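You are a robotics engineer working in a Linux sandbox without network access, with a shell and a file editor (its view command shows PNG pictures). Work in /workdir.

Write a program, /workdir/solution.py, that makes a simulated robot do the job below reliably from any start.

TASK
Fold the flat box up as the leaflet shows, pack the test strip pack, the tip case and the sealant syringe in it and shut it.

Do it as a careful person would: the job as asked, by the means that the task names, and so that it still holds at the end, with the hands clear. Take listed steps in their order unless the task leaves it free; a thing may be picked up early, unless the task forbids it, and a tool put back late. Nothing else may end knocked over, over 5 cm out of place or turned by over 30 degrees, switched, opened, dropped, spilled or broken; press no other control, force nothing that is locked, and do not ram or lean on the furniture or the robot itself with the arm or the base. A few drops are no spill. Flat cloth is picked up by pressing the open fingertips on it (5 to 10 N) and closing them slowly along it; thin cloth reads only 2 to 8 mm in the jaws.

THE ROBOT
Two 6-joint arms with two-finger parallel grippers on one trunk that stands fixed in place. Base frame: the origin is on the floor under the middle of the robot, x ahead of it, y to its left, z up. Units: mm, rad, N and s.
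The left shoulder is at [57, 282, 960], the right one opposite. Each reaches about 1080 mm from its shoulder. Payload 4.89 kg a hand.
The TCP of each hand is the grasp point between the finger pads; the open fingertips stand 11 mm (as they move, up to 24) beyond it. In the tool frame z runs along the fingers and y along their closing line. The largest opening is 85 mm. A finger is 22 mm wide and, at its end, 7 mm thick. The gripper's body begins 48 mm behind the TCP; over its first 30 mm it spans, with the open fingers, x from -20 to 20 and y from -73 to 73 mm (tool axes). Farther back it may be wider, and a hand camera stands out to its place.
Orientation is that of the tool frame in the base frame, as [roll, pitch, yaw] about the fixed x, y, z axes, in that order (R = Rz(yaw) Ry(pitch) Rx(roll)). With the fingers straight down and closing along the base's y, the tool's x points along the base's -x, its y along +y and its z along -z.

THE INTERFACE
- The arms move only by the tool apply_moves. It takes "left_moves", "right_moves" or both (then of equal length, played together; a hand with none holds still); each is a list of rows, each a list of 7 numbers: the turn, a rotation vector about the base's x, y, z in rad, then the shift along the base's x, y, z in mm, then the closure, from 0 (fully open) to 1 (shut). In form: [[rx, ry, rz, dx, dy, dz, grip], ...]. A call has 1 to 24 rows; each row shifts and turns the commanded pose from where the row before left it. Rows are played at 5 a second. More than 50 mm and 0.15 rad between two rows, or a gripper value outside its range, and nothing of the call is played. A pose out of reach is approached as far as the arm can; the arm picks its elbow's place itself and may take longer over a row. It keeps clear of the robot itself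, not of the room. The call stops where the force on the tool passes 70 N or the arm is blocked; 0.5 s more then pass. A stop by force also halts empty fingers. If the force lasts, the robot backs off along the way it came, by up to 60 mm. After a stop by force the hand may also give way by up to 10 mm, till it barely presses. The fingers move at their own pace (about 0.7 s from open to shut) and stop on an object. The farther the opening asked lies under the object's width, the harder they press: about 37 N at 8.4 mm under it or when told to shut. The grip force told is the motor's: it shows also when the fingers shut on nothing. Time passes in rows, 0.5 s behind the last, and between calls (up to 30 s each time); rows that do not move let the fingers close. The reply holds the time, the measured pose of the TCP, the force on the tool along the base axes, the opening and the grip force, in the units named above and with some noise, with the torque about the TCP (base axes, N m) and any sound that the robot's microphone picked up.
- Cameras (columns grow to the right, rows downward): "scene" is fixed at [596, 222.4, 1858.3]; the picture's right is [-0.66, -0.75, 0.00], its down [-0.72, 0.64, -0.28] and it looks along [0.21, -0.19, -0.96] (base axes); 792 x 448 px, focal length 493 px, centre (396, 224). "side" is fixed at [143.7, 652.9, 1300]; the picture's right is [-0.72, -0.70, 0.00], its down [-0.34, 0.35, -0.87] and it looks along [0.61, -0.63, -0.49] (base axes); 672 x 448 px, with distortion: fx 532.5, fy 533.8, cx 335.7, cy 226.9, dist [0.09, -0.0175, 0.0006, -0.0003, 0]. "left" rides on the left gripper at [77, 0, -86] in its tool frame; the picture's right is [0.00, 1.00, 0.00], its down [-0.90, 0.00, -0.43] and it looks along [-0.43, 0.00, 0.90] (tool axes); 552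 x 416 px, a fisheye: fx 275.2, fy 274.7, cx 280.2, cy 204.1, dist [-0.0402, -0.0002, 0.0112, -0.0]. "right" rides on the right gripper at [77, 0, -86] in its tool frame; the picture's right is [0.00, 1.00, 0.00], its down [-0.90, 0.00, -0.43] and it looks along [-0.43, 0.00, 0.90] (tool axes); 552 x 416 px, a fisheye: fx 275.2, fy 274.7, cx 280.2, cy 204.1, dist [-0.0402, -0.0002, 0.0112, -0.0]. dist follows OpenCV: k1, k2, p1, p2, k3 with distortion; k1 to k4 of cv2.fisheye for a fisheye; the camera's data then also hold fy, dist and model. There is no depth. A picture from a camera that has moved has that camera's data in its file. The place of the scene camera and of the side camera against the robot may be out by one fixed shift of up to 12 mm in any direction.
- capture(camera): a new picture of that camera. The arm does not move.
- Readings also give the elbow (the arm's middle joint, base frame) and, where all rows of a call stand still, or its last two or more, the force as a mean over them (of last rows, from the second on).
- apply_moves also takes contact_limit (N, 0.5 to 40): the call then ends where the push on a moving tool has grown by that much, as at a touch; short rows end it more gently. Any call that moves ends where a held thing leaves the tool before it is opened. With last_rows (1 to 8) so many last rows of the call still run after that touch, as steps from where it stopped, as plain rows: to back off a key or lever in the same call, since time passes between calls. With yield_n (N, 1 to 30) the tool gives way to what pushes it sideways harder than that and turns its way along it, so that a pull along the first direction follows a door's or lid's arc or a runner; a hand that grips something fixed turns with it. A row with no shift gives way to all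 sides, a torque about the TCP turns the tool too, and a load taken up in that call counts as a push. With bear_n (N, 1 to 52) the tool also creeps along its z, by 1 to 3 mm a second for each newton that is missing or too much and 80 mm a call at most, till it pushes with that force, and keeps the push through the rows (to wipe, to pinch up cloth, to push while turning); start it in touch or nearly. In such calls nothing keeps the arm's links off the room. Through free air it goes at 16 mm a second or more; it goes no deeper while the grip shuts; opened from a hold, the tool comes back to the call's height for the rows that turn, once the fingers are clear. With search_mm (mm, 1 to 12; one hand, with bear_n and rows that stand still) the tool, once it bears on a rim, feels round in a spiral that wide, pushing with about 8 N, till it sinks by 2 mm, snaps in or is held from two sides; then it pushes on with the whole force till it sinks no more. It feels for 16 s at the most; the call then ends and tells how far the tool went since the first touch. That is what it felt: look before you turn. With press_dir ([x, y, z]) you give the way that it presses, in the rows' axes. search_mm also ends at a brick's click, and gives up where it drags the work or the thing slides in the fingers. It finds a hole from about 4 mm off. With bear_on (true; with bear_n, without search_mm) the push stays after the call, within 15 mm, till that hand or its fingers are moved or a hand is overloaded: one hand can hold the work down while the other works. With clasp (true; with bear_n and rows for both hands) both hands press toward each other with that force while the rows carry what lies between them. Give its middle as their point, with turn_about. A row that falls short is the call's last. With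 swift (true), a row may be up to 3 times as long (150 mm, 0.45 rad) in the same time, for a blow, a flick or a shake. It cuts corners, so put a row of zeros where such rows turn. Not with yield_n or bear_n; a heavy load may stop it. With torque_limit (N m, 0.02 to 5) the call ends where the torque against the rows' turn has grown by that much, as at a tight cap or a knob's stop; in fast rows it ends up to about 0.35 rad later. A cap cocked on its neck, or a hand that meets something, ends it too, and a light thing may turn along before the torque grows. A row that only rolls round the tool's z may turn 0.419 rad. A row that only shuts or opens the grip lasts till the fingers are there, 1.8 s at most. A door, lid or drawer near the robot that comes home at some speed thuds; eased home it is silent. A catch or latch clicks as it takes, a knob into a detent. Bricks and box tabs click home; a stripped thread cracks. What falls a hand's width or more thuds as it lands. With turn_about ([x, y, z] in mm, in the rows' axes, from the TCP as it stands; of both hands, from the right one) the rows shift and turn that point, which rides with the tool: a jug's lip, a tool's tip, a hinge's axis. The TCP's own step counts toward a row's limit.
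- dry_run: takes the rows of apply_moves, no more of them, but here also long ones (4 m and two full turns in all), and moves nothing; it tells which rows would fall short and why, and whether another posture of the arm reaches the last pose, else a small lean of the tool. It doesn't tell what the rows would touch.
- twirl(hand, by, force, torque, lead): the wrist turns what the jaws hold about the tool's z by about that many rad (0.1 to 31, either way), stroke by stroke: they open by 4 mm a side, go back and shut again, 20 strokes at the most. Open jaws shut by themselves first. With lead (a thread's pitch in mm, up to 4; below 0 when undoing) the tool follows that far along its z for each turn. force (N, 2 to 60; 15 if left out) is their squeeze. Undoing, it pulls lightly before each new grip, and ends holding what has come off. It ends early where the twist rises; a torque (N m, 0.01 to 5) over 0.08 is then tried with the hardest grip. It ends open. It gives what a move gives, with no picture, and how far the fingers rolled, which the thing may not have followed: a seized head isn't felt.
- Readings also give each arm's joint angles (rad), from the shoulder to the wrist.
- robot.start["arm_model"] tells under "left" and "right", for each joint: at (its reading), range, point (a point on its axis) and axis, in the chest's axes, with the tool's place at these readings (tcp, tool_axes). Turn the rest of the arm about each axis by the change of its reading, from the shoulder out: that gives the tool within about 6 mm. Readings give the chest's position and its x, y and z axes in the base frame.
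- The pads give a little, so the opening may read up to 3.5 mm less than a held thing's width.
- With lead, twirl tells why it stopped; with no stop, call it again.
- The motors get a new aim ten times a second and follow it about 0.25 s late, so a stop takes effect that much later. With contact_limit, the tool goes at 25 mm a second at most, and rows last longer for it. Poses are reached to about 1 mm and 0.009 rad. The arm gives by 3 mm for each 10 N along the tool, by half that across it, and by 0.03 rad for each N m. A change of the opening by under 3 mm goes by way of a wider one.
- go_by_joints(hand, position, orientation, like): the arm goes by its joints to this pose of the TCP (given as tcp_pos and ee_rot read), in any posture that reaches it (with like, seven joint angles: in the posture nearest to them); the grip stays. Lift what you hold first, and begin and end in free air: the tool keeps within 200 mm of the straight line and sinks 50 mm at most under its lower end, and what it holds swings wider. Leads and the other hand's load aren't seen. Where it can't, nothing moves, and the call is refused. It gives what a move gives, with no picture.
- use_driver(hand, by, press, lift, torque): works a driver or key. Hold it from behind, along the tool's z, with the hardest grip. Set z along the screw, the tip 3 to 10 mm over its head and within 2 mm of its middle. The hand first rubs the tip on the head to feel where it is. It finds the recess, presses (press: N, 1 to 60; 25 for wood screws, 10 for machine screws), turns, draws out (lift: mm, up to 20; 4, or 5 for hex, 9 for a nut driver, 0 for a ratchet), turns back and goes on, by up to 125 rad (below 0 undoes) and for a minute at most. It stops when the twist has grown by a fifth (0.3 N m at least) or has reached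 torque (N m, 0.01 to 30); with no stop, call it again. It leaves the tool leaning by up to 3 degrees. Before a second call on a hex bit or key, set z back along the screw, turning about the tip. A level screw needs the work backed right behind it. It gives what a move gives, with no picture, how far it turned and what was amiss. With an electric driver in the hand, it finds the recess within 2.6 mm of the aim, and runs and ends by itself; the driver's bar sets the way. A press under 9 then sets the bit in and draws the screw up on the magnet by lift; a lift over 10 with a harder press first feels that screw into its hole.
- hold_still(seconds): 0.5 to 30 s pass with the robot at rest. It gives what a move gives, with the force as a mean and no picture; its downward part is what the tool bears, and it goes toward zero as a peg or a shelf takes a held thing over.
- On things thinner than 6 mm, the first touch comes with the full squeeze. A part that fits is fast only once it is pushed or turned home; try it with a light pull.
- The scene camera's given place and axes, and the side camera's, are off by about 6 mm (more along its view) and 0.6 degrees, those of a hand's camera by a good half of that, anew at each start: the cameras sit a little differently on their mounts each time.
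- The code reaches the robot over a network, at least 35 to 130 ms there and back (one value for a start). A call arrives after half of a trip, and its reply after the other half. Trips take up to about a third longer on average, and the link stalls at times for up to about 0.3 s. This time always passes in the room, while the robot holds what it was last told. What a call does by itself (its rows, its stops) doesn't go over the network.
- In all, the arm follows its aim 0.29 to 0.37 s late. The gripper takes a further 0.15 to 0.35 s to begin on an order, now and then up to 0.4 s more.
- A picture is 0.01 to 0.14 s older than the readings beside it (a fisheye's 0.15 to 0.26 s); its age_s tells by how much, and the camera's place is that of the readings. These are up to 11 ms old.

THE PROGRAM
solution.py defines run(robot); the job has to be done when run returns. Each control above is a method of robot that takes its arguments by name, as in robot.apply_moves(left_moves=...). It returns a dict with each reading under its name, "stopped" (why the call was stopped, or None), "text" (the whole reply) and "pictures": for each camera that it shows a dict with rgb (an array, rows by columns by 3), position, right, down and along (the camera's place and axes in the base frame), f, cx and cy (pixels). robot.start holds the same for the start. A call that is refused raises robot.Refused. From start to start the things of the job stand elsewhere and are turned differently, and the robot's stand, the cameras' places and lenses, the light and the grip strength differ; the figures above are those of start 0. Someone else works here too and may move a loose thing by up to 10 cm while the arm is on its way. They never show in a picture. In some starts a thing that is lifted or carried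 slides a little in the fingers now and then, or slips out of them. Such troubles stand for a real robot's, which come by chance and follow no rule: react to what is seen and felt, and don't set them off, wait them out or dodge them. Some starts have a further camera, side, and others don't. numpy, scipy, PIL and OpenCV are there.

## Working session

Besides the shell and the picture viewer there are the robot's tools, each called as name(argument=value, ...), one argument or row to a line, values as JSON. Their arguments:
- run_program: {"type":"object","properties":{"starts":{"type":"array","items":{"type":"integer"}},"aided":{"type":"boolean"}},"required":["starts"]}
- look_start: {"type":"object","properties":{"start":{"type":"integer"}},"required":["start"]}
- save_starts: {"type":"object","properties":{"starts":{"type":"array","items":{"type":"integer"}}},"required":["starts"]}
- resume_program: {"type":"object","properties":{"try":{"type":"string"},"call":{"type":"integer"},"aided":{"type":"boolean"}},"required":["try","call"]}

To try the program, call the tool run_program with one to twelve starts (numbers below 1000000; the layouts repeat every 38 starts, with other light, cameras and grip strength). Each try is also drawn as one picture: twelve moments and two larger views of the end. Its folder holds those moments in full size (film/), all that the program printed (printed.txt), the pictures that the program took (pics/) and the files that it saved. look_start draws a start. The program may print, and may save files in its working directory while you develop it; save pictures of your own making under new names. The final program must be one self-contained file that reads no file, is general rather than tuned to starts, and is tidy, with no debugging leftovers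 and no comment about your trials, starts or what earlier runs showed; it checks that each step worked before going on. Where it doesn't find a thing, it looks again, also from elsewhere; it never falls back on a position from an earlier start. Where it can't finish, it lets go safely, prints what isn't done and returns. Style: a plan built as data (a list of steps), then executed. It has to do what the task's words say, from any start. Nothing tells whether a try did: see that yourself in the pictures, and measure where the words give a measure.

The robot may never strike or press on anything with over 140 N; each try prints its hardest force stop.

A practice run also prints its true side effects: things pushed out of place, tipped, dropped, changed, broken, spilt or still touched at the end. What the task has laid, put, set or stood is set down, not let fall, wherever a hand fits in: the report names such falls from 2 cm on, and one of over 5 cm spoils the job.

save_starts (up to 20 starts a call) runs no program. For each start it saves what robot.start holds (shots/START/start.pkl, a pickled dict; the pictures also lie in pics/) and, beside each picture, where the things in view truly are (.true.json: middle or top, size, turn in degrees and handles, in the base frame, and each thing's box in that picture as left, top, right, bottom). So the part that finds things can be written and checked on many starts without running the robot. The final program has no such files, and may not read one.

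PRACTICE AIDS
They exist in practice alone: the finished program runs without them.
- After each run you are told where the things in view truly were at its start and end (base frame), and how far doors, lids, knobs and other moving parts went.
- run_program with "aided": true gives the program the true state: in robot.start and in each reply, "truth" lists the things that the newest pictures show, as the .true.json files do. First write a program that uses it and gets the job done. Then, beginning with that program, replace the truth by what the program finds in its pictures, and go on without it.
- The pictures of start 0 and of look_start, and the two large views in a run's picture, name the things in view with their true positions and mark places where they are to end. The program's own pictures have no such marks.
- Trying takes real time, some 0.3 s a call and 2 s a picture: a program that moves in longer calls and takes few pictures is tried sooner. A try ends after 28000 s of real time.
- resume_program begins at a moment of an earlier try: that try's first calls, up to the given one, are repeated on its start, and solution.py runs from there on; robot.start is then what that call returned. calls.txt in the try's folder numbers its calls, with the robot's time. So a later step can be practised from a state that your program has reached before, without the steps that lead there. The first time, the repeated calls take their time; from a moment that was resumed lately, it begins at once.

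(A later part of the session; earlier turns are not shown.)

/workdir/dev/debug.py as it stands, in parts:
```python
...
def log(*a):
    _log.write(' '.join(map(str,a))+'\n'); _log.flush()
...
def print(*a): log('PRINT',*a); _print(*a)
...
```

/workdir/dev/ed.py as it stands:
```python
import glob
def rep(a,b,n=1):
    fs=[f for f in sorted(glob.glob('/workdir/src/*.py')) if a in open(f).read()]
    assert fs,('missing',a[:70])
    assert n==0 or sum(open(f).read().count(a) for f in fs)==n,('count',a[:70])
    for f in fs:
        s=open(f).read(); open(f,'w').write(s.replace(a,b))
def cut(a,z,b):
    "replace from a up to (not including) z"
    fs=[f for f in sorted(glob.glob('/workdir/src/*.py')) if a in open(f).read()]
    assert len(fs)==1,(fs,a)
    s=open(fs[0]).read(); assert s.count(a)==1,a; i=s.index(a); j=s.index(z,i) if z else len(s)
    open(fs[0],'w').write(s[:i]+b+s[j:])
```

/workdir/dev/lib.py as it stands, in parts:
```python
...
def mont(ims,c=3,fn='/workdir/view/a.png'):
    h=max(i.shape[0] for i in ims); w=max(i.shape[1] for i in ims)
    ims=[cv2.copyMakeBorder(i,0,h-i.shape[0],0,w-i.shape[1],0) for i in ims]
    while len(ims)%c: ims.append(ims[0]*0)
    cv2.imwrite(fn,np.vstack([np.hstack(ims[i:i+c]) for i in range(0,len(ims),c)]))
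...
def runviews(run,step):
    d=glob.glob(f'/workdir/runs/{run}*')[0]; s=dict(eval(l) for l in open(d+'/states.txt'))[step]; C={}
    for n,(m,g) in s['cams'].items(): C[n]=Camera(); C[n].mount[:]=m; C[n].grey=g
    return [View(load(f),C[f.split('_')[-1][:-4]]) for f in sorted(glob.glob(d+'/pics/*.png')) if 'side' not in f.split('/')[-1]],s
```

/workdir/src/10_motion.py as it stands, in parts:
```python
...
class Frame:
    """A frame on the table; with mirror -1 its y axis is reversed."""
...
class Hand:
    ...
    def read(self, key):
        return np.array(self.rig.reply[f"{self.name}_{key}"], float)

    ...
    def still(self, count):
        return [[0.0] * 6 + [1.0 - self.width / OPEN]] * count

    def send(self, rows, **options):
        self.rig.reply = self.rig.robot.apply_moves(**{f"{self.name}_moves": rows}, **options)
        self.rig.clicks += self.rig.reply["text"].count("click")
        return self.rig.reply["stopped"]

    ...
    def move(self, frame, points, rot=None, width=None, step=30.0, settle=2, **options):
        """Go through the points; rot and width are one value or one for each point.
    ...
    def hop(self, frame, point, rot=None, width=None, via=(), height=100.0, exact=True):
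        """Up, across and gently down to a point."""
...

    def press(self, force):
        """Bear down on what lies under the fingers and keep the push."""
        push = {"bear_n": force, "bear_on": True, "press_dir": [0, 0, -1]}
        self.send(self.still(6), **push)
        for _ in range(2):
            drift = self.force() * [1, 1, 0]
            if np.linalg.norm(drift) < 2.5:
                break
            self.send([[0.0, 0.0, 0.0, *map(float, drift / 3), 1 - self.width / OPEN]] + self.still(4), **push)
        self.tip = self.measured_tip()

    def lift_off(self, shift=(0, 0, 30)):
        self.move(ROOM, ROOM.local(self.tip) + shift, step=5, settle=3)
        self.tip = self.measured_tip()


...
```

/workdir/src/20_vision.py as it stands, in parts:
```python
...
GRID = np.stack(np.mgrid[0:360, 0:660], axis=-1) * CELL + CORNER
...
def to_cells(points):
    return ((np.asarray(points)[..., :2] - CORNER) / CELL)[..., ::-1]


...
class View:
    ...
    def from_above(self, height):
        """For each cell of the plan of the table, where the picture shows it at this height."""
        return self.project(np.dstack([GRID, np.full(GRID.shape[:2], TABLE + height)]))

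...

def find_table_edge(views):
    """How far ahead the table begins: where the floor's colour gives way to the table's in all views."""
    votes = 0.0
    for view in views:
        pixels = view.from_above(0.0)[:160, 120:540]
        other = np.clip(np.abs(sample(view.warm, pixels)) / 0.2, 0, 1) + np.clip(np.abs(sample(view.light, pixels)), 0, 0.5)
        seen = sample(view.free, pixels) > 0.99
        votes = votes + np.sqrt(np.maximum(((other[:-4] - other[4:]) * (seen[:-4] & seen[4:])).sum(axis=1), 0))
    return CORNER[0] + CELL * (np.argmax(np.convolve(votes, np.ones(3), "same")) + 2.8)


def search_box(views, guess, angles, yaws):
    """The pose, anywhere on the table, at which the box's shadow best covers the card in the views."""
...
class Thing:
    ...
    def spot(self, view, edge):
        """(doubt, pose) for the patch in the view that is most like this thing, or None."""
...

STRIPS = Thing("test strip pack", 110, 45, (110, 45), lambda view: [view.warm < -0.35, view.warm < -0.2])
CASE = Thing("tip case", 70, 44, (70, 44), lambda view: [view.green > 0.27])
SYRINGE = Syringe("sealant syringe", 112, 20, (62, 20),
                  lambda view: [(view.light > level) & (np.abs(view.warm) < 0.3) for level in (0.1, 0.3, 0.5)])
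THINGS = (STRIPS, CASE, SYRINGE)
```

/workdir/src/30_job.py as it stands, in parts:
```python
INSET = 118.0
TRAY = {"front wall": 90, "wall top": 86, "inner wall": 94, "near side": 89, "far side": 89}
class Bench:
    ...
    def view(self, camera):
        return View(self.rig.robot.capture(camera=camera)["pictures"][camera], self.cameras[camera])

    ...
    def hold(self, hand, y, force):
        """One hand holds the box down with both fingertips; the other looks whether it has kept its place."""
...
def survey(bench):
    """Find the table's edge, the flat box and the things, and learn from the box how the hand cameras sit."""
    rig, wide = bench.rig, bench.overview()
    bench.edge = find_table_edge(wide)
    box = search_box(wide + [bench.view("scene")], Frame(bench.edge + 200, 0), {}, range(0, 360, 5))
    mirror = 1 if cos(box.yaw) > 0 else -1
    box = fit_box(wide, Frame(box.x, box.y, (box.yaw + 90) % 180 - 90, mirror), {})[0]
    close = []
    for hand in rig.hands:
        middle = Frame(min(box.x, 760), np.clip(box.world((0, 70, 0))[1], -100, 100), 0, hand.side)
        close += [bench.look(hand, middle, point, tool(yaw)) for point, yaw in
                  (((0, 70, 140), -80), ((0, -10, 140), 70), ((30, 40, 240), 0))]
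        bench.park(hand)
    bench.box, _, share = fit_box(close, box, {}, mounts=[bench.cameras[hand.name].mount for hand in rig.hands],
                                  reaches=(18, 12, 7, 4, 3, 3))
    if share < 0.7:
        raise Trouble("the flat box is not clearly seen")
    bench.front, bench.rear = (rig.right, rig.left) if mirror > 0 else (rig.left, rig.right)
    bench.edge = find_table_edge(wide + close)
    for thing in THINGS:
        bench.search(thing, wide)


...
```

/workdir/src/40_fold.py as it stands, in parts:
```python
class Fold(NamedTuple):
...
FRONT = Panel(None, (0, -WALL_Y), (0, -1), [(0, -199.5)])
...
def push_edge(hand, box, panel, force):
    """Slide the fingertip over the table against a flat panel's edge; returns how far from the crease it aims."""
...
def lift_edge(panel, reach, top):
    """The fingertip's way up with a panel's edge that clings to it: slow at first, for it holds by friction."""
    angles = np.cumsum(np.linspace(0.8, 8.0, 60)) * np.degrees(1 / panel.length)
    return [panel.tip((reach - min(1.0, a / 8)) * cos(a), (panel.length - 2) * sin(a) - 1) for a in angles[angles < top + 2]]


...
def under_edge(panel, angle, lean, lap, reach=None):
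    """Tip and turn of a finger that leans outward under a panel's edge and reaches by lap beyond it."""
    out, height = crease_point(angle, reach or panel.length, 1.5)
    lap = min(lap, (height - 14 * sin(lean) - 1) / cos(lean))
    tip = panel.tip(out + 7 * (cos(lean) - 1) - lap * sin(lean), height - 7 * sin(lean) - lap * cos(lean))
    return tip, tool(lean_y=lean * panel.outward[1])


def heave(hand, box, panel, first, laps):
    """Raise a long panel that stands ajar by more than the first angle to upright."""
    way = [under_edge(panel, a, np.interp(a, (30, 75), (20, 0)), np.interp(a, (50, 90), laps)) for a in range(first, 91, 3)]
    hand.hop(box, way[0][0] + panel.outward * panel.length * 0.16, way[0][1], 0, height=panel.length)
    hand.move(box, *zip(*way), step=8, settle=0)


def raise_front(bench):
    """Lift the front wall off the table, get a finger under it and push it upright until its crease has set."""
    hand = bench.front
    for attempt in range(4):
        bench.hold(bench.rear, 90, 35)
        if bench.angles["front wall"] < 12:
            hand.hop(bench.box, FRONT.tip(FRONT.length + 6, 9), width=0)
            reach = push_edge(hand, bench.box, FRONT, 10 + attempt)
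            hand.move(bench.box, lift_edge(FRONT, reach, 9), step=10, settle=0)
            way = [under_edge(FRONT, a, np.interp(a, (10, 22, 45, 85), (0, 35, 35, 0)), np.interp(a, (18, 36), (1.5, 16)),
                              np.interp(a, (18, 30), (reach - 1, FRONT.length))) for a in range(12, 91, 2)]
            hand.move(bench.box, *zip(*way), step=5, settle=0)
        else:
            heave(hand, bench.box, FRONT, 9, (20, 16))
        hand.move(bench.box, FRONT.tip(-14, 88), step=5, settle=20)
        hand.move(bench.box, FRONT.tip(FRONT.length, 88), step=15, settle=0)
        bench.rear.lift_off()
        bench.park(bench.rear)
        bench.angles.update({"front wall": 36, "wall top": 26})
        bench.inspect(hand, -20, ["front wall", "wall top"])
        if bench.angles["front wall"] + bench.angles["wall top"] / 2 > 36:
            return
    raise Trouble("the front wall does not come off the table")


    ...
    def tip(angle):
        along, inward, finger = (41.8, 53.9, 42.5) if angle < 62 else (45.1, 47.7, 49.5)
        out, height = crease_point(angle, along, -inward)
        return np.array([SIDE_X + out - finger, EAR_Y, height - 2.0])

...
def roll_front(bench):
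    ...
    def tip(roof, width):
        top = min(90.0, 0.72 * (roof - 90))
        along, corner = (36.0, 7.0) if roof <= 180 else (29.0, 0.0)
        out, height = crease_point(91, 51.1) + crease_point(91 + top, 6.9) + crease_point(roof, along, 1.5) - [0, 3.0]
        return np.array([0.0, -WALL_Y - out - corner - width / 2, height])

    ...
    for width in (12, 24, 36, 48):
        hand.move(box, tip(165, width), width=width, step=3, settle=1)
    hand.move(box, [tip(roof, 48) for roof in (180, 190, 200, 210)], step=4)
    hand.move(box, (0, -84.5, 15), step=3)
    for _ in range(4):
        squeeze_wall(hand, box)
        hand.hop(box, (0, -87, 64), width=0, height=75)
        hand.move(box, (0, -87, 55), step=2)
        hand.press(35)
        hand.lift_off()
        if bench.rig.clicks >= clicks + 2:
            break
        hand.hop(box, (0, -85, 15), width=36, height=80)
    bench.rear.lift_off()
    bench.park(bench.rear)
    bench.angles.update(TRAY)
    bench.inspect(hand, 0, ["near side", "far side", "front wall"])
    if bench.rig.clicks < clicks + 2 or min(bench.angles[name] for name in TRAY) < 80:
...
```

View /workdir/view/a.png

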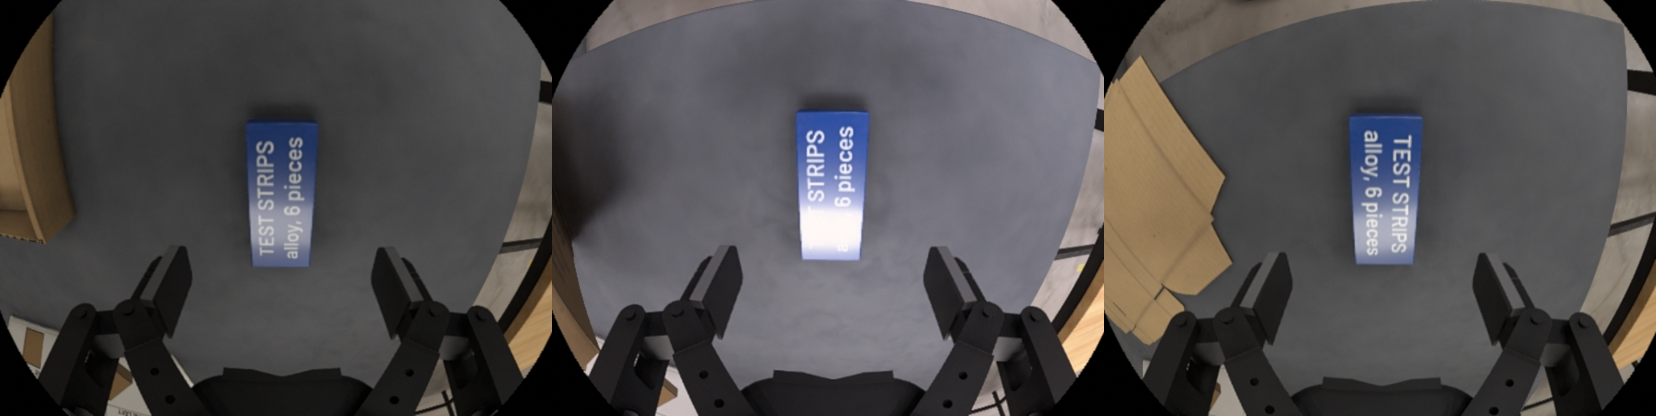

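```bash
cd /workdir && python3 - <<'E'
exec(open('dev/ed.py').read())
rep('''

def find_table_edge(views):''','''
    def white(self, level):
        return (self.light > level) & (np.abs(self.warm) < 0.3)

    def with_glare(self, colour):
        """The patches of a colour, as they are and together with the glare that adjoins them."""
        labels = cv2.connectedComponents((colour | self.white(0.3)).astype(np.uint8))[1]
        return [colour, np.isin(labels, labels[cv2.erode(colour.astype(np.uint8), None) > 0])]


def find_table_edge(views):''')
rep('lambda view: [view.warm < -0.35, view.warm < -0.2]','lambda view: [view.warm < -0.35, *view.with_glare(view.warm < -0.2)]')
rep('lambda view: [view.green > 0.27]','lambda view: [view.green > 0.27, *view.with_glare(view.green > 0.14)]')
rep('''(62, 20),
                  lambda view: [(view.light > level) & (np.abs(view.warm) < 0.3) for level in (0.1, 0.3, 0.5)])''','(62, 20), lambda view: [view.white(level) for level in (0.1, 0.3, 0.5)])')
cut('        if bench.angles["front wall"] < 12:','        hand.move(bench.box, FRONT.tip(-14, 88)','''        if rise() < 5:
            hand.hop(bench.box, FRONT.tip(FRONT.length + 6, 9), width=0)
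            reach = push_edge(hand, bench.box, FRONT, 10)
            hand.move(bench.box, lift_edge(FRONT, reach, 9), step=10, settle=0)
            way = [under_edge(FRONT, a, np.interp(a, (10, 22), (0, 35)), np.interp(a, (18, 36), (1.5, 10)),
                              np.interp(a, (18, 30), (reach - 1, FRONT.length))) for a in range(12, 52, 2)]
            hand.move(bench.box, *zip(*way), step=5, settle=15)
            hand.move(bench.box, FRONT.tip(FRONT.length + 20, 65), step=10, settle=0)
        heave(hand, bench.box, FRONT, 9, (14, 16))
''')
rep('''    hand = bench.front
    for attempt in range(4):
        bench.hold(bench.rear, 90, 35)''','''    def rise():
        return bench.angles["front wall"] + bench.angles["wall top"] / 2

    hand = bench.front
    for _ in range(4):
        bench.hold(bench.rear, 90, 35)''')
rep('if bench.angles["front wall"] + bench.angles["wall top"] / 2 > 36:','if rise() > 36:')
E
python3 - <<'E'
exec(open('/workdir/dev/lib.py').read())
for r in ('043_start39','043_start41','043_start46'):
    V,s=runviews(r,1)
    print(r,[(x and (round(float(x[0]),2),round(x[1].x),round(x[1].y),round(x[1].yaw))) for x in [STRIPS.spot(w,s['edge']) for w in V[-5:]]])
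V,s=runviews('043_start75',1); V=[v for v in V if v.fisheye]
print([find_table_edge([v]) for v in V[:10]])
ims=[]
for v in V[2:10]:
    px=v.from_above(0.0)[:200,100:560]; ims.append(cv2.remap(v.picture['rgb'][...,::-1].copy(),px.astype(np.float32),None,1))
mont(ims,2)
E
```

```text
043_start39 [(0.34, 645, 350, 0), None, (0.24, 647, 351, 0), (0.32, 642, 350, 180), None]
043_start41 [(0.23, 689, 336, 180), None, (0.24, 690, 336, 180), (0.23, 689, 336, 180), None]
043_start46 [(0.37, 733, 314, 171), None, (0.26, 733, 314, 171), (0.38, 732, 315, 171), None]
[np.float64(454.5), np.float64(452.0), np.float64(634.5), np.float64(454.5), np.float64(634.5), np.float64(634.5), np.float64(454.5), np.float64(452.0), np.float64(634.5), np.float64(452.0)]
```

View /workdir/view/a.png

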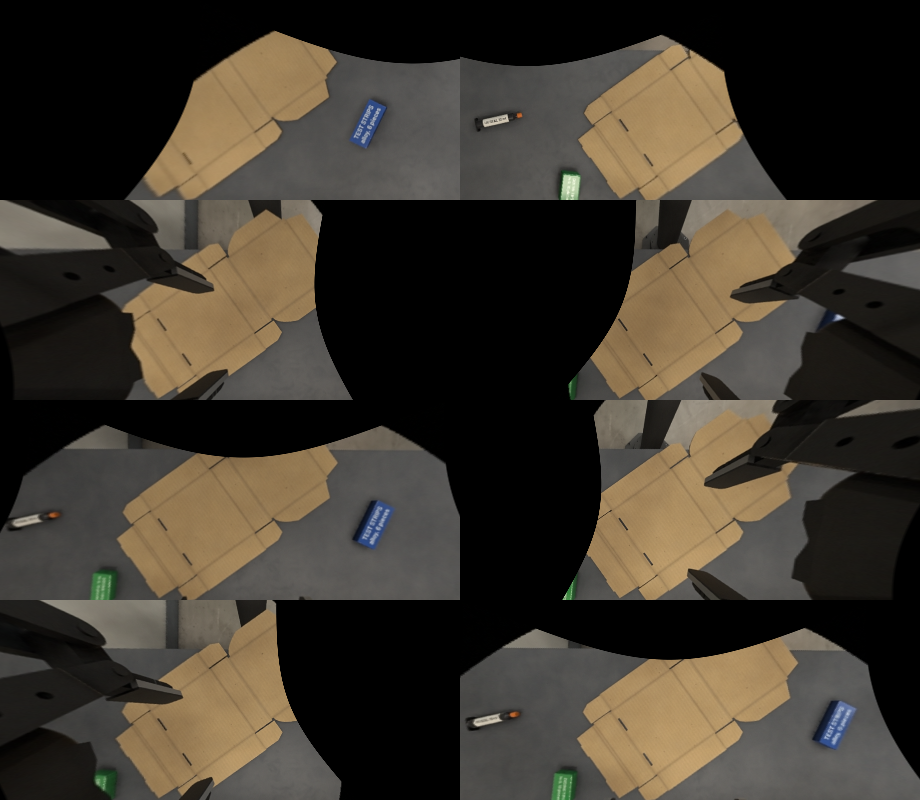

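```bash
cd /workdir && python3 - <<'E'
exec(open('dev/ed.py').read())
rep('''def find_table_edge(views):
    """How far ahead the table begins: where the floor's colour gives way to the table's in all views."""''','''def find_table_edge(views, box):
    """How far ahead the table begins: where, short of the box, the floor's colour gives way to the table's."""''')
rep('view.from_above(0.0)[:160, 120:540]','view.from_above(0.0)[:max(40, int(to_cells(box.origin)[1]) - 30), 120:540]')
rep('"same")) + 2.8)','"same")) + 1.5)')
rep('INSET = 118.0','INSET = 121.0')
rep('''    bench.edge = find_table_edge(wide)
    box = search_box(wide + [bench.view("scene")], Frame(bench.edge + 200, 0), {}, range(0, 360, 5))''','''    box = search_box(wide + [bench.view("scene")], Frame(*GRID.mean(axis=(0, 1))), {}, range(0, 360, 5))''')
rep('find_table_edge(wide + close)','find_table_edge(wide + close, bench.box)')
E
dev/mk; python3 dev/mock.py 0 | tail -1; for r in 043_start39 043_start41 043_start49 043_start73; do dev/sm $r '^STEP|^FIT.*\{' | sed -E 's/^FIT#[0-9]+ [-0-9. ]+q//; s/true.*//; s/^STEP ([0-9]+).*call ([0-9]+).*/|S\1@\2/; s/[a-z:{}'"'"']//g' | tr -s ' \n' ' '; echo; done; dev/st 043_start39 6 'IW=|click'
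```

```text
shut the lid 552 1285 865
== ///043_39 1803 |S0@0 |S1@21 |S2@85 0.97 90, 91 |S3@128 0.99 91, 90 |S4@172 1.00 54, 53 |S5@227 0.99 27, 38 |S6@259 0.99 90, 90, 89 |S7@326 1.00 93, 94, 57 |S8@383 0.98 35 |S9@420 
== ///043_41 1803 |S0@0 |S1@21 |S2@65 0.99 91, 90 |S3@112 0.99 90, 89 |S4@153 0.98 51, 55 |S5@197 0.98 36, 29 |S6@224 0.96 90, 91, 87 |S7@298 1.00 92, 94, 58 |S8@362 0.96 35 |S9@401 
== ///043_49 1803 |S0@0 |S1@27 |S2@75 0.99 90, 93 |S3@125 0.97 88, 90 |S4@167 0.97 52, 55 |S5@225 0.98 4, 0 0.98 3, 4 0.98 3, 4 0.96 3, 5 0.97 3, 5 0.96 3, 5 0.97 3, 6 0.97 30, 37 |S6@457 0.96 91, 91, 88 |S7@529 0.99 94, 94, 61 |S8@586 0.97 34 |S9@625 0.99 34 |S10@646 0.99 34 |S11@667 0.98 34 |S12@687 0.97 34 
== ///043_73 1803 |S0@0 |S1@21 |S2@71 0.99 92, 92 |S3@119 0.99 90, 88 |S4@163 0.99 52, 54 |S5@212 0.99 4, 6 0.98 4, 8 0.99 3, 10 0.99 4, 9 0.99 4, 10 0.99 4, 9 0.99 3, 12 0.99 3, 9 0.99 2, 12 0.99 2, 14 0.99 2, 14 0.99 3, 12 
== 043_start39
#293 718s l -1,-100,93 F 0,-2,0 w0 box=(569,62,741,180,0) IW=6 WT=52 FW=61 
#294 723s l -0,-69,85 F -2,-1,2 w0 IW=8 WT=59 FW=76 
#300 737s l 0,-79,42 F -2,3,7 w49 WT=87 IW=27 RFE=89 
#301 740s l 0,-82,16 F -0,2,3 w49 IW=64 FW=87 WT=81 
#303 744s l 0,-80,14 F 0,-2,2 w30 box=(569,59,741,179,0) IW=67 FW=90 WT=92 RFE=92 RBE=93 LBE=92 
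#304 746s l -0,-82,16 F -1,-2,3 w23 box=(569,59,742,179,0) IW=92 WT=76 LFE=92 
#305 749s l -0,-84,15 F 0,-2,2 w11 box=(569,57,741,179,0) IW=111 WT=69 RFE=90 LFE=90 RBE=95 LBE=94 
#307 753s l -0,-84,14 F 0,4,3 w11 box=(569,59,741,179,0) IW=109 RBE=93 LBE=92 
#308 755s l -0,-85,14 F -1,-4,1 w9 IW=107 WT=74 
#310 761s l 0,-84,15 F -0,-0,-0 w30 IW=105 
#316 770s l 1,-87,53 F -8,-2,34 w0 WT=82 IW=97 !! heard: click, click
```

```bash
cd /workdir && python3 - <<'E'
exec(open('dev/ed.py').read())
rep('def press(self, force):','def press(self, force, rows=6):')
rep('self.send(self.still(6), **push)','self.send(self.still(rows), **push)')
rep('hand.press(35)\n        hand.lift_off()','hand.press(35, rows=22)\n        hand.lift_off()')
E
cat > dev/br <<'E'
#!/bin/bash
# br RUN: brief report of each try of a batch (step@call, measured angles, troubles)
for d in /workdir/runs/$1*; do echo "== $(basename $d) $(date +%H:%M)"; grep -E '^STEP|^FIT.*\{' $d/log.txt | sed -E 's/^FIT#[0-9]+ [-0-9. ]+q[0-9.]+//; s/true.*//; s/^STEP ([0-9]+).*call ([0-9]+).*/|S\1@\2/; s/[a-z:{'"'"']//g; s/\}/;/; s/ +//g' | tr -s ' \n' ' '; echo; grep -E '^PRINT [^N]|CRASH|q0\.[0-6]' $d/log.txt | cut -c1-200; done
E
chmod +x dev/br; dev/mk
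```

```text
(no output)
```

run_program(
  starts=[73,75,46,49,42,51],
  aided=true,
)

```text
start 73: the program ran to its end; ended at 1886 s after 743 calls; force stops 0; side effects: none; picture: runs/044_start73/film.png
truly, at the start (base frame, mm): flat box middle [807.0, -261.0, 741.0], turned -24.0 degrees; test strip pack middle [806.0, 249.0, 749.0], turned 41.0 degrees; flat box inside top [808.0, -260.0, 743.0], turned -24.0 degrees; tip case middle [695.0, -630.0, 750.0], turned 157.0 degrees; sealant syringe middle [666.0, -504.0, 750.0], turned 69.0 degrees; flat box left front ear middle [648.0, -318.0, 741.0], turned to -0.0 degrees (shut 90.0, open 0.0); flat box inner wall middle [736.0, -420.0, 741.0], turned to -0.0 degrees (shut 90.0, open 0.0); flat box left side middle [696.0, -211.0, 741.0], turned to 0.0 degrees (shut 90.0, open 0.0); flat box wall top middle [747.0, -394.0, 741.0], turned to -0.0 degrees (shut 90.0, open 0.0); flat box front wall middle [759.0, -368.0, 741.0], turned to -0.0 degrees (shut 90.0, open 0.0); flat box left back ear middle [744.0, -105.0, 741.0], turned to 0.0 degrees (shut 90.0, open 0.0); flat box left lid wing middle [801.0, -3.0, 741.0], turned to 0.0 degrees (shut 90.0, open 0.0)
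truly, at the end (base frame, mm): flat box middle [701.0, -80.0, 741.0], turned -2.0 degrees; test strip pack middle [679.0, -21.0, 752.0], turned -4.0 degrees; flat box inside top [701.0, -79.0, 743.0], turned -2.0 degrees; tip case middle [750.0, -78.0, 753.0], turned 177.0 degrees; sealant syringe middle [680.0, -121.0, 753.0], turned 87.0 degrees; flat box wall top middle [697.0, -169.0, 792.0], turned to 92.4 degrees (shut 90.0, open 0.0); flat box right front ear middle [765.0, -171.0, 767.0], turned to 89.6 degrees (shut 90.0, open 0.0); flat box front wall middle [697.0, -172.0, 767.0], turned to 89.4 degrees (shut 90.0, open 0.0); flat box inner wall middle [697.0, -165.0, 767.0], turned to 86.8 degrees (shut 90.0, open 0.0); flat box lid flap middle [698.0, -160.0, 771.0], turned to 87.0 degrees (shut 90.0, open 0.0); flat box left front ear middle [630.0, -166.0, 767.0], turned to 89.6 degrees (shut 90.0, open 0.0); flat box lid middle [701.0, -73.0, 792.0], turned to 92.6 degrees (shut 90.0, open 0.0); flat box right side middle [798.0, -84.0, 767.0], turned to 89.4 degrees (shut 90.0, open 0.0); flat box right lid wing middle [794.0, -80.0, 772.0], turned to 88.0 degrees (shut 90.0, open 0.0); flat box left lid wing middle [610.0, -72.0, 772.0], turned to 91.7 degrees (shut 90.0, open 0.0); flat box left side middle [604.0, -76.0, 767.0], turned to 89.4 degrees (shut 90.0, open 0.0)
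truly, parts that move: flat box left front ear turns from 90 (shut) to 0 (open) degrees: -0 at the start, -0 to 155.7 on the way, 89.6 at the end; flat box inner wall turns from 90 (shut) to 0 (open) degrees: -0 at the start, -0.3 to 110.9 on the way, 86.8 at the end; flat box left side turns from 90 (shut) to 0 (open) degrees: 0 at the start, 0 to 92 on the way, 89.4 at the end; flat box wall top turns from 90 (shut) to 0 (open) degrees: -0 at the start, -0.2 to 98.3 on the way, 92.4 at the end; flat box front wall turns from 90 (shut) to 0 (open) degrees: -0 at the start, -0 to 90.6 on the way, 89.4 at the end; flat box left back ear turns from 90 (shut) to 0 (open) degrees: 0 at the start, 0 to 154 on the way, 89.4 at the end; flat box left lid wing turns from 90 (shut) to 0 (open) degrees: 0 at the start, -0.2 to 159.8 on the way, 91.7 at the end; flat box right front ear turns from 90 (shut) to 0 (open) degrees: -0 at the start, -0 to 152.1 on the way, 89.6 at the end
fold up the front wall: the front wall does not come off the table
The box is folded, packed and shut.

start 75: the program ran to its end; ended at 1359 s after 542 calls; force stops 0; side effects: none; picture: runs/044_start75/film.png
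truly, at the start (base frame, mm): flat box middle [633.0, -93.0, 741.0], turned 36.0 degrees; test strip pack middle [636.0, 324.0, 749.0], turned 154.0 degrees; flat box inside top [632.0, -92.0, 743.0], turned 36.0 degrees; tip case middle [790.0, -330.0, 750.0], turned -6.0 degrees; sealant syringe middle [628.0, -502.0, 750.0], turned -167.0 degrees; flat box right lid wing middle [588.0, 161.0, 741.0], turned to 0.0 degrees (shut 90.0, open 0.0); flat box right back ear middle [664.0, 73.0, 741.0], turned to 0.0 degrees (shut 90.0, open 0.0); flat box lid middle [499.0, 93.0, 741.0], turned to -0.0 degrees (shut 90.0, open 0.0); flat box back wall middle [565.0, 2.0, 741.0], turned to -0.0 degrees (shut 90.0, open 0.0); flat box lid flap middle [436.0, 180.0, 741.0], turned to 0.0 degrees (shut 90.0, open 0.0); flat box left front ear middle [604.0, -260.0, 741.0], turned to -0.0 degrees (shut 90.0, open 0.0); flat box right side middle [732.0, -21.0, 741.0], turned to 0.0 degrees (shut 90.0, open 0.0); flat box left lid wing middle [406.0, 30.0, 741.0], turned to 0.0 degrees (shut 90.0, open 0.0); flat box left side middle [535.0, -165.0, 741.0], turned to 0.0 degrees (shut 90.0, open 0.0); flat box inner wall middle [736.0, -234.0, 741.0], turned to -0.0 degrees (shut 90.0, open 0.0); flat box left back ear middle [466.0, -70.0, 741.0], turned to 0.0 degrees (shut 90.0, open 0.0)
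truly, at the end (base frame, mm): flat box middle [561.0, -114.0, 741.0], turned -1.0 degrees; test strip pack middle [534.0, -59.0, 752.0], turned 178.0 degrees; flat box inside top [561.0, -112.0, 743.0], turned -1.0 degrees; tip case middle [613.0, -115.0, 753.0], turned -1.0 degrees; sealant syringe middle [536.0, -153.0, 753.0], turned -91.0 degrees; flat box wall top middle [559.0, -203.0, 793.0], turned to 89.6 degrees (shut 90.0, open 0.0); flat box right front ear middle [627.0, -204.0, 767.0], turned to 89.6 degrees (shut 90.0, open 0.0); flat box front wall middle [559.0, -206.0, 767.0], turned to 89.4 degrees (shut 90.0, open 0.0); flat box inner wall middle [559.0, -199.0, 767.0], turned to 89.6 degrees (shut 90.0, open 0.0); flat box lid flap middle [560.0, -194.0, 771.0], turned to 87.2 degrees (shut 90.0, open 0.0); flat box left front ear middle [492.0, -201.0, 767.0], turned to 89.6 degrees (shut 90.0, open 0.0); flat box lid middle [561.0, -107.0, 792.0], turned to 92.5 degrees (shut 90.0, open 0.0); flat box right lid wing middle [653.0, -112.0, 773.0], turned to 88.8 degrees (shut 90.0, open 0.0); flat box right side middle [658.0, -116.0, 767.0], turned to 89.3 degrees (shut 90.0, open 0.0); flat box left lid wing middle [469.0, -109.0, 773.0], turned to 90.9 degrees (shut 90.0, open 0.0); flat box left side middle [464.0, -112.0, 767.0], turned to 89.3 degrees (shut 90.0, open 0.0)
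truly, parts that move: flat box right lid wing turns from 90 (shut) to 0 (open) degrees: 0 at the start, 0 to 154.5 on the way, 88.8 at the end; flat box right back ear turns from 90 (shut) to 0 (open) degrees: 0 at the start, 0 to 154.7 on the way, 89.5 at the end; flat box lid turns from 90 (shut) to 0 (open) degrees: -0 at the start, -1 to 92.5 on the way, 92.5 at the end; flat box back wall turns from 90 (shut) to 0 (open) degrees: -0 at the start, -0 to 90.5 on the way, 87.5 at the end; flat box lid flap turns from 90 (shut) to 0 (open) degrees: 0 at the start, -0.2 to 100.2 on the way, 87.2 at the end; flat box left front ear turns from 90 (shut) to 0 (open) degrees: -0 at the start, -0 to 155.6 on the way, 89.6 at the end; flat box right side turns from 90 (shut) to 0 (open) degrees: 0 at the start, 0 to 92 on the way, 89.3 at the end; flat box left lid wing turns from 90 (shut) to 0 (open) degrees: 0 at the start, -0.2 to 158.3 on the way, 90.9 at the end
The box is folded, packed and shut.

start 46: the program ran to its end; ended at 1788 s after 709 calls; force stops 0; side effects: none; picture: runs/044_start46/film.png
truly, at the start (base frame, mm): flat box middle [798.0, -162.0, 741.0], turned 28.0 degrees; test strip pack middle [732.0, 316.0, 749.0], turned -9.0 degrees; flat box inside top [798.0, -160.0, 743.0], turned 28.0 degrees; tip case middle [674.0, -394.0, 750.0], turned -23.0 degrees; sealant syringe middle [738.0, -597.0, 750.0], turned -2.0 degrees; flat box lid flap middle [643.0, 137.0, 741.0], turned to 0.0 degrees (shut 90.0, open 0.0); flat box lid middle [692.0, 42.0, 741.0], turned to 0.0 degrees (shut 90.0, open 0.0); flat box left lid wing middle [592.0, -7.0, 741.0], turned to 0.0 degrees (shut 90.0, open 0.0); flat box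 right lid wing middle [790.0, 97.0, 741.0], turned to 0.0 degrees (shut 90.0, open 0.0); flat box left side middle [690.0, -218.0, 741.0], turned to 0.0 degrees (shut 90.0, open 0.0); flat box left front ear middle [744.0, -322.0, 741.0], turned to -0.0 degrees (shut 90.0, open 0.0); flat box back wall middle [744.0, -58.0, 741.0], turned to -0.0 degrees (shut 90.0, open 0.0); flat box left back ear middle [636.0, -114.0, 741.0], turned to 0.0 degrees (shut 90.0, open 0.0); flat box right back ear middle [853.0, -2.0, 741.0], turned to 0.0 degrees (shut 90.0, open 0.0)
truly, at the end (base frame, mm): flat box middle [698.0, -90.0, 741.0], turned 0.0 degrees; test strip pack middle [673.0, -37.0, 752.0], turned 0.0 degrees; flat box inside top [698.0, -88.0, 743.0], turned 0.0 degrees; tip case middle [745.0, -87.0, 753.0], turned 0.0 degrees; sealant syringe middle [680.0, -132.0, 753.0], turned 90.0 degrees; flat box wall top middle [698.0, -178.0, 793.0], turned to 87.7 degrees (shut 90.0, open 0.0); flat box right front ear middle [766.0, -178.0, 767.0], turned to 89.6 degrees (shut 90.0, open 0.0); flat box front wall middle [698.0, -182.0, 767.0], turned to 89.4 degrees (shut 90.0, open 0.0); flat box inner wall middle [698.0, -174.0, 768.0], turned to 91.5 degrees (shut 90.0, open 0.0); flat box lid flap middle [698.0, -170.0, 771.0], turned to 87.2 degrees (shut 90.0, open 0.0); flat box left front ear middle [631.0, -178.0, 767.0], turned to 89.6 degrees (shut 90.0, open 0.0); flat box lid middle [698.0, -83.0, 792.0], turned to 92.5 degrees (shut 90.0, open 0.0); flat box right lid wing middle [790.0, -86.0, 772.0], turned to 90.9 degrees (shut 90.0, open 0.0); flat box right side middle [795.0, -90.0, 767.0], turned to 89.3 degrees (shut 90.0, open 0.0); flat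 box left lid wing middle [606.0, -86.0, 772.0], turned to 90.1 degrees (shut 90.0, open 0.0); flat box left side middle [601.0, -90.0, 767.0], turned to 89.3 degrees (shut 90.0, open 0.0)
truly, parts that move: flat box lid flap turns from 90 (shut) to 0 (open) degrees: 0 at the start, 0 to 100 on the way, 87.2 at the end; flat box lid turns from 90 (shut) to 0 (open) degrees: 0 at the start, -1.1 to 92.5 on the way, 92.5 at the end; flat box left lid wing turns from 90 (shut) to 0 (open) degrees: 0 at the start, -0.2 to 156.9 on the way, 90.1 at the end; flat box right lid wing turns from 90 (shut) to 0 (open) degrees: 0 at the start, -0.1 to 158.3 on the way, 90.9 at the end; flat box left side turns from 90 (shut) to 0 (open) degrees: 0 at the start, -0.1 to 92 on the way, 89.3 at the end; flat box left front ear turns from 90 (shut) to 0 (open) degrees: -0 at the start, -0 to 154 on the way, 89.6 at the end; flat box back wall turns from 90 (shut) to 0 (open) degrees: -0 at the start, -0 to 90.5 on the way, 87.5 at the end; flat box left back ear turns from 90 (shut) to 0 (open) degrees: 0 at the start, 0 to 154.7 on the way, 89.6 at the end
fold up the front wall: the front wall does not come off the table
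pack the sealant syringe: the sealant syringe is not between the fingers
The box is folded, packed and shut.

start 49: the program ran to its end; ended at 1642 s after 708 calls; force stops 0; side effects: none; picture: runs/044_start49/film.png
truly, at the start (base frame, mm): flat box middle [732.0, 67.0, 741.0], turned 22.0 degrees; test strip pack middle [727.0, 541.0, 749.0], turned -67.0 degrees; flat box inside top [732.0, 68.0, 743.0], turned 22.0 degrees; tip case middle [869.0, -220.0, 750.0], turned 119.0 degrees; sealant syringe middle [667.0, -239.0, 750.0], turned 26.0 degrees; flat box lid middle [647.0, 280.0, 741.0], turned to 0.0 degrees (shut 90.0, open 0.0); flat box left lid wing middle [541.0, 241.0, 741.0], turned to 0.0 degrees (shut 90.0, open 0.0); flat box back wall middle [688.0, 176.0, 741.0], turned to -0.0 degrees (shut 90.0, open 0.0); flat box lid flap middle [606.0, 379.0, 741.0], turned to 0.0 degrees (shut 90.0, open 0.0); flat box right lid wing middle [749.0, 325.0, 741.0], turned to 0.0 degrees (shut 90.0, open 0.0); flat box left back ear middle [575.0, 130.0, 741.0], turned to 0.0 degrees (shut 90.0, open 0.0); flat box left front ear middle [663.0, -88.0, 741.0], turned to -0.0 degrees (shut 90.0, open 0.0); flat box right back ear middle [802.0, 221.0, 741.0], turned to 0.0 degrees (shut 90.0, open 0.0); flat box left side middle [619.0, 21.0, 741.0], turned to 0.0 degrees (shut 90.0, open 0.0); flat box front wall middle [776.0, -42.0, 741.0], turned to -0.0 degrees (shut 90.0, open 0.0); flat box right side middle [845.0, 113.0, 741.0], turned to 0.0 degrees (shut 90.0, open 0.0)
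truly, at the end (base frame, mm): flat box middle [638.0, -12.0, 742.0], turned 3.0 degrees; test strip pack middle [727.0, 541.0, 749.0], turned -67.0 degrees; flat box inside top [638.0, -10.0, 743.0], turned 3.0 degrees; tip case middle [869.0, -220.0, 750.0], turned 119.0 degrees; sealant syringe middle [665.0, -305.0, 750.0], turned 90.0 degrees; flat box lid flap middle [623.0, 324.0, 742.0], turned to 0.0 degrees (shut 90.0, open 0.0); flat box right lid wing middle [739.0, 225.0, 742.0], turned to 0.1 degrees (shut 90.0, open 0.0); flat box lid middle [628.0, 217.0, 741.0], turned to 0.1 degrees (shut 90.0, open 0.0); flat box left lid wing middle [516.0, 215.0, 742.0], turned to 0.1 degrees (shut 90.0, open 0.0); flat box wall top middle [642.0, -101.0, 793.0], turned to 86.7 degrees (shut 90.0, open 0.0); flat box front wall middle [642.0, -104.0, 767.0], turned to 89.4 degrees (shut 90.0, open 0.0); flat box right front ear middle [760.0, -96.0, 774.0], turned to 89.0 degrees (shut 90.0, open 0.0); flat box inner wall middle [641.0, -97.0, 768.0], turned to 92.5 degrees (shut 90.0, open 0.0); flat box right back ear middle [752.0, 81.0, 773.0], turned to 89.6 degrees (shut 90.0, open 0.0); flat box back wall middle [633.0, 105.0, 742.0], turned to -0.2 degrees (shut 90.0, open 0.0); flat box left front ear middle [574.0, -103.0, 768.0], turned to 89.6 degrees (shut 90.0, open 0.0)
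truly, parts that move: flat box lid turns from 90 (shut) to 0 (open) degrees: 0 at the start, -1 to 0.2 on the way, 0.1 at the end; flat box left lid wing turns from 90 (shut) to 0 (open) degrees: 0 at the start, -0.1 to 0.1 on the way, 0.1 at the end; flat box back wall turns from 90 (shut) to 0 (open) degrees: -0 at the start, -2.1 to 1.7 on the way, -0.2 at the end; flat box lid flap turns from 90 (shut) to 0 (open) degrees: 0 at the start, 0 to 0.1 on the way, 0 at the end; flat box right lid wing turns from 90 (shut) to 0 (open) degrees: 0 at the start, 0 to 0.1 on the way, 0.1 at the end; flat box left back ear turns from 90 (shut) to 0 (open) degrees: 0 at the start, 0 to 152.9 on the way, 79 at the end; flat box left front ear turns from 90 (shut) to 0 (open) degrees: -0 at the start, -0 to 153.1 on the way, 89.6 at the end; flat box right back ear turns from 90 (shut) to 0 (open) degrees: 0 at the start, 0 to 156.7 on the way, 89.6 at the end
roll the front wall over into its slots: the tabs are not in their slots
roll the front wall over into its slots: the tabs are not in their slots
roll the front wall over into its slots: the tabs are not in their slots
Not done: roll the front wall over into its slots; fold up the lid's wings and flap; fold up the back wall; pack the test strip pack; pack the tip case; pack the sealant syringe; shut the lid

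start 42: the program ran to its end; ended at 1804 s after 714 calls; force stops 0; side effects: none; picture: runs/044_start42/film.png
truly, at the start (base frame, mm): flat box middle [613.0, 144.0, 741.0], turned 177.0 degrees; test strip pack middle [650.0, 402.0, 749.0], turned -171.0 degrees; flat box inside top [613.0, 142.0, 743.0], turned 177.0 degrees; tip case middle [662.0, -322.0, 750.0], turned 92.0 degrees; sealant syringe middle [587.0, -438.0, 750.0], turned 159.0 degrees; flat box wall top middle [621.0, 290.0, 741.0], turned to -0.0 degrees (shut 90.0, open 0.0); flat box front wall middle [620.0, 261.0, 741.0], turned to -0.0 degrees (shut 90.0, open 0.0); flat box inner wall middle [622.0, 318.0, 741.0], turned to -0.0 degrees (shut 90.0, open 0.0); flat box left front ear middle [741.0, 255.0, 741.0], turned to -0.0 degrees (shut 90.0, open 0.0); flat box lid flap middle [596.0, -193.0, 741.0], turned to 0.0 degrees (shut 90.0, open 0.0); flat box right front ear middle [498.0, 267.0, 741.0], turned to -0.0 degrees (shut 90.0, open 0.0); flat box left side middle [736.0, 137.0, 741.0], turned to 0.0 degrees (shut 90.0, open 0.0); flat box lid middle [602.0, -85.0, 741.0], turned to 0.0 degrees (shut 90.0, open 0.0); flat box right side middle [491.0, 150.0, 741.0], turned to 0.0 degrees (shut 90.0, open 0.0); flat box left lid wing middle [713.0, -94.0, 741.0], turned to 0.0 degrees (shut 90.0, open 0.0); leaflet middle [883.0, -104.0, 873.0], turned -96.0 degrees
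truly, at the end (base frame, mm): flat box middle [557.0, 128.0, 741.0], turned -180.0 degrees; test strip pack middle [529.0, 75.0, 752.0], turned 180.0 degrees; flat box inside top [557.0, 127.0, 743.0], turned -180.0 degrees; tip case middle [604.0, 126.0, 753.0], turned -179.0 degrees; sealant syringe middle [537.0, 168.0, 753.0], turned 90.0 degrees; flat box wall top middle [557.0, 217.0, 792.0], turned to 92.0 degrees (shut 90.0, open 0.0); flat box left front ear middle [624.0, 217.0, 767.0], turned to 89.6 degrees (shut 90.0, open 0.0); flat box front wall middle [557.0, 220.0, 767.0], turned to 89.4 degrees (shut 90.0, open 0.0); flat box inner wall middle [557.0, 213.0, 767.0], turned to 87.2 degrees (shut 90.0, open 0.0); flat box lid flap middle [557.0, 209.0, 770.0], turned to 86.8 degrees (shut 90.0, open 0.0); flat box right front ear middle [489.0, 217.0, 767.0], turned to 89.6 degrees (shut 90.0, open 0.0); flat box lid middle [557.0, 121.0, 792.0], turned to 92.9 degrees (shut 90.0, open 0.0); flat box left lid wing middle [648.0, 125.0, 772.0], turned to 92.4 degrees (shut 90.0, open 0.0); flat box left side middle [653.0, 128.0, 767.0], turned to 89.4 degrees (shut 90.0, open 0.0); flat box right lid wing middle [465.0, 124.0, 772.0], turned to 90.1 degrees (shut 90.0, open 0.0); flat box right side middle [460.0, 128.0, 767.0], turned to 89.4 degrees (shut 90.0, open 0.0)
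truly, parts that move: flat box wall top turns from 90 (shut) to 0 (open) degrees: -0 at the start, -0.5 to 97.9 on the way, 92 at the end; flat box front wall turns from 90 (shut) to 0 (open) degrees: -0 at the start, -0 to 95 on the way, 89.4 at the end; flat box inner wall turns from 90 (shut) to 0 (open) degrees: -0 at the start, -1.6 to 108.5 on the way, 87.2 at the end; flat box left front ear turns from 90 (shut) to 0 (open) degrees: -0 at the start, -0 to 155.4 on the way, 89.6 at the end; flat box lid flap turns from 90 (shut) to 0 (open) degrees: 0 at the start, 0 to 100.6 on the way, 86.8 at the end; flat box right front ear turns from 90 (shut) to 0 (open) degrees: -0 at the start, -0 to 155.8 on the way, 89.6 at the end; flat box left side turns from 90 (shut) to 0 (open) degrees: 0 at the start, 0 to 92 on the way, 89.4 at the end; flat box lid turns from 90 (shut) to 0 (open) degrees: 0 at the start, -1.2 to 92.9 on the way, 92.9 at the end
fold up the front wall: the front wall does not come off the table
The box is folded, packed and shut.

start 51: the program ran to its end; ended at 1304 s after 523 calls; force stops 0; side effects: none; picture: runs/044_start51/film.png
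truly, at the start (base frame, mm): flat box middle [724.0, -261.0, 741.0], turned -27.0 degrees; test strip pack middle [630.0, 301.0, 749.0], turned 127.0 degrees; flat box inside top [725.0, -259.0, 743.0], turned -27.0 degrees; tip case middle [832.0, -569.0, 750.0], turned 180.0 degrees; sealant syringe middle [602.0, -563.0, 750.0], turned -22.0 degrees; flat box left lid wing middle [728.0, -2.0, 741.0], turned to 0.0 degrees (shut 90.0, open 0.0); flat box left back ear middle [667.0, -102.0, 741.0], turned to 0.0 degrees (shut 90.0, open 0.0); flat box left front ear middle [563.0, -311.0, 741.0], turned to -0.0 degrees (shut 90.0, open 0.0); flat box lid middle [827.0, -55.0, 741.0], turned to 0.0 degrees (shut 90.0, open 0.0); flat box inner wall middle [646.0, -417.0, 741.0], turned to -0.0 degrees (shut 90.0, open 0.0); flat box left side middle [615.0, -206.0, 741.0], turned to 0.0 degrees (shut 90.0, open 0.0); flat box wall top middle [659.0, -391.0, 741.0], turned to -0.0 degrees (shut 90.0, open 0.0); flat box lid flap middle [875.0, 41.0, 741.0], turned to 0.0 degrees (shut 90.0, open 0.0); flat box back wall middle [777.0, -156.0, 741.0], turned to -0.0 degrees (shut 90.0, open 0.0); flat box front wall middle [672.0, -366.0, 741.0], turned to -0.0 degrees (shut 90.0, open 0.0); flat box right lid wing middle [928.0, -102.0, 741.0], turned to 0.0 degrees (shut 90.0, open 0.0)
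truly, at the end (base frame, mm): flat box middle [613.0, -152.0, 741.0], turned -2.0 degrees; test strip pack middle [588.0, -100.0, 752.0], turned 178.0 degrees; flat box inside top [613.0, -150.0, 743.0], turned -2.0 degrees; tip case middle [662.0, -151.0, 753.0], turned 177.0 degrees; sealant syringe middle [584.0, -193.0, 753.0], turned -92.0 degrees; flat box wall top middle [610.0, -241.0, 793.0], turned to 89.5 degrees (shut 90.0, open 0.0); flat box right front ear middle [677.0, -243.0, 767.0], turned to 89.6 degrees (shut 90.0, open 0.0); flat box front wall middle [610.0, -244.0, 767.0], turned to 89.4 degrees (shut 90.0, open 0.0); flat box inner wall middle [610.0, -237.0, 767.0], turned to 89.7 degrees (shut 90.0, open 0.0); flat box lid flap middle [610.0, -232.0, 771.0], turned to 87.1 degrees (shut 90.0, open 0.0); flat box left front ear middle [542.0, -238.0, 767.0], turned to 89.6 degrees (shut 90.0, open 0.0); flat box lid middle [613.0, -145.0, 792.0], turned to 92.6 degrees (shut 90.0, open 0.0); flat box right lid wing middle [705.0, -152.0, 772.0], turned to 88.7 degrees (shut 90.0, open 0.0); flat box right side middle [710.0, -155.0, 767.0], turned to 89.3 degrees (shut 90.0, open 0.0); flat box left lid wing middle [521.0, -145.0, 772.0], turned to 89.5 degrees (shut 90.0, open 0.0); flat box left side middle [516.0, -149.0, 767.0], turned to 89.3 degrees (shut 90.0, open 0.0)
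truly, parts that move: flat box left lid wing turns from 90 (shut) to 0 (open) degrees: 0 at the start, -0.1 to 156.1 on the way, 89.5 at the end; flat box left back ear turns from 90 (shut) to 0 (open) degrees: 0 at the start, 0 to 157.5 on the way, 89.5 at the end; flat box left front ear turns from 90 (shut) to 0 (open) degrees: -0 at the start, -0 to 152.9 on the way, 89.6 at the end; flat box lid turns from 90 (shut) to 0 (open) degrees: 0 at the start, -1.1 to 92.6 on the way, 92.6 at the end; flat box inner wall turns from 90 (shut) to 0 (open) degrees: -0 at the start, -0.3 to 110 on the way, 89.7 at the end; flat box left side turns from 90 (shut) to 0 (open) degrees: 0 at the start, 0 to 92 on the way, 89.3 at the end; flat box wall top turns from 90 (shut) to 0 (open) degrees: -0 at the start, -0 to 98 on the way, 89.5 at the end; flat box lid flap turns from 90 (shut) to 0 (open) degrees: 0 at the start, 0 to 100.5 on the way, 87.1 at the end
The box is folded, packed and shut.
```

```bash
cd /workdir && dev/br 044
```

```text
== 044_start42 18:35
|S0@0 |S1@21 |S2@45 89,91; |S3@87 90,89; |S4@127 53,54; |S5@182 2,-4; 2,-3; 2,-4; 2,-5; 2,-4; 2,-3; 46,16; |S6@436 90,91,88; |S7@506 92,95,59; |S8@563 36; |S9@601 36; |S10@620 35; |S11@639 35; |S12@658 36; 
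PRINT fold up the front wall: the front wall does not come off the table
PRINT The box is folded, packed and shut.
== 044_start46 18:35
|S0@0 |S1@21 |S2@64 91,91; |S3@105 89,91; |S4@148 55,53; |S5@203 2,-5; 3,-6; 2,-5; 2,-5; 2,-4; 50,8; |S6@424 90,90,89; |S7@494 92,93,59; |S8@547 35; |S9@583 35; |S10@602 35; |S11@622 35; |S12@658 35; 
PRINT fold up the front wall: the front wall does not come off the table
PRINT pack the sealant syringe: the sealant syringe is not between the fingers
PRINT The box is folded, packed and shut.
== 044_start49 18:35
|S0@0 |S1@27 |S2@117 90,92; |S3@161 88,89; |S4@207 52,46; |S5@266 4,-7; 53,5; |S6@340 93,48,88; 89,49,88; 90,49,88; 
FIT#351 666.1 -22.4 -1.0 q0.66  true (663, -21, 741, 0, 0)
PRINT roll the front wall over into its slots: the tabs are not in their slots
PRINT roll the front wall over into its slots: the tabs are not in their slots
PRINT roll the front wall over into its slots: the tabs are not in their slots
== 044_start51 18:35
|S0@0 |S1@21 |S2@67 93,92; |S3@111 89,90; |S4@152 52,54; |S5@204 45,18; |S6@238 90,91,90; |S7@309 91,90,59; |S8@368 35; |S9@404 35; |S10@425 35; |S11@449 35; |S12@470 35; 
PRINT The box is folded, packed and shut.
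== 044_start73 18:35
|S0@0 |S1@21 |S2@70 91,93; |S3@115 90,89; |S4@157 52,54; |S5@209 4,-6; 4,-6; 4,-6; 3,-5; 3,-4; 47,15; |S6@431 91,91,89; |S7@524 94,90,59; |S8@590 35; |S9@628 35; |S10@650 35; |S11@671 35; |S12@690 35; 
PRINT fold up the front wall: the front wall does not come off the table
PRINT The box is folded, packed and shut.
== 044_start75 18:35
|S0@0 |S1@21 |S2@46 91,91; |S3@91 90,90; |S4@135 52,54; |S5@187 4,-7; 52,5; |S6@261 90,91,90; |S7@331 93,91,59; |S8@391 35; |S9@430 35; |S10@451 35; |S11@472 35; |S12@490 35; 
PRINT The box is folded, packed and shut.
```

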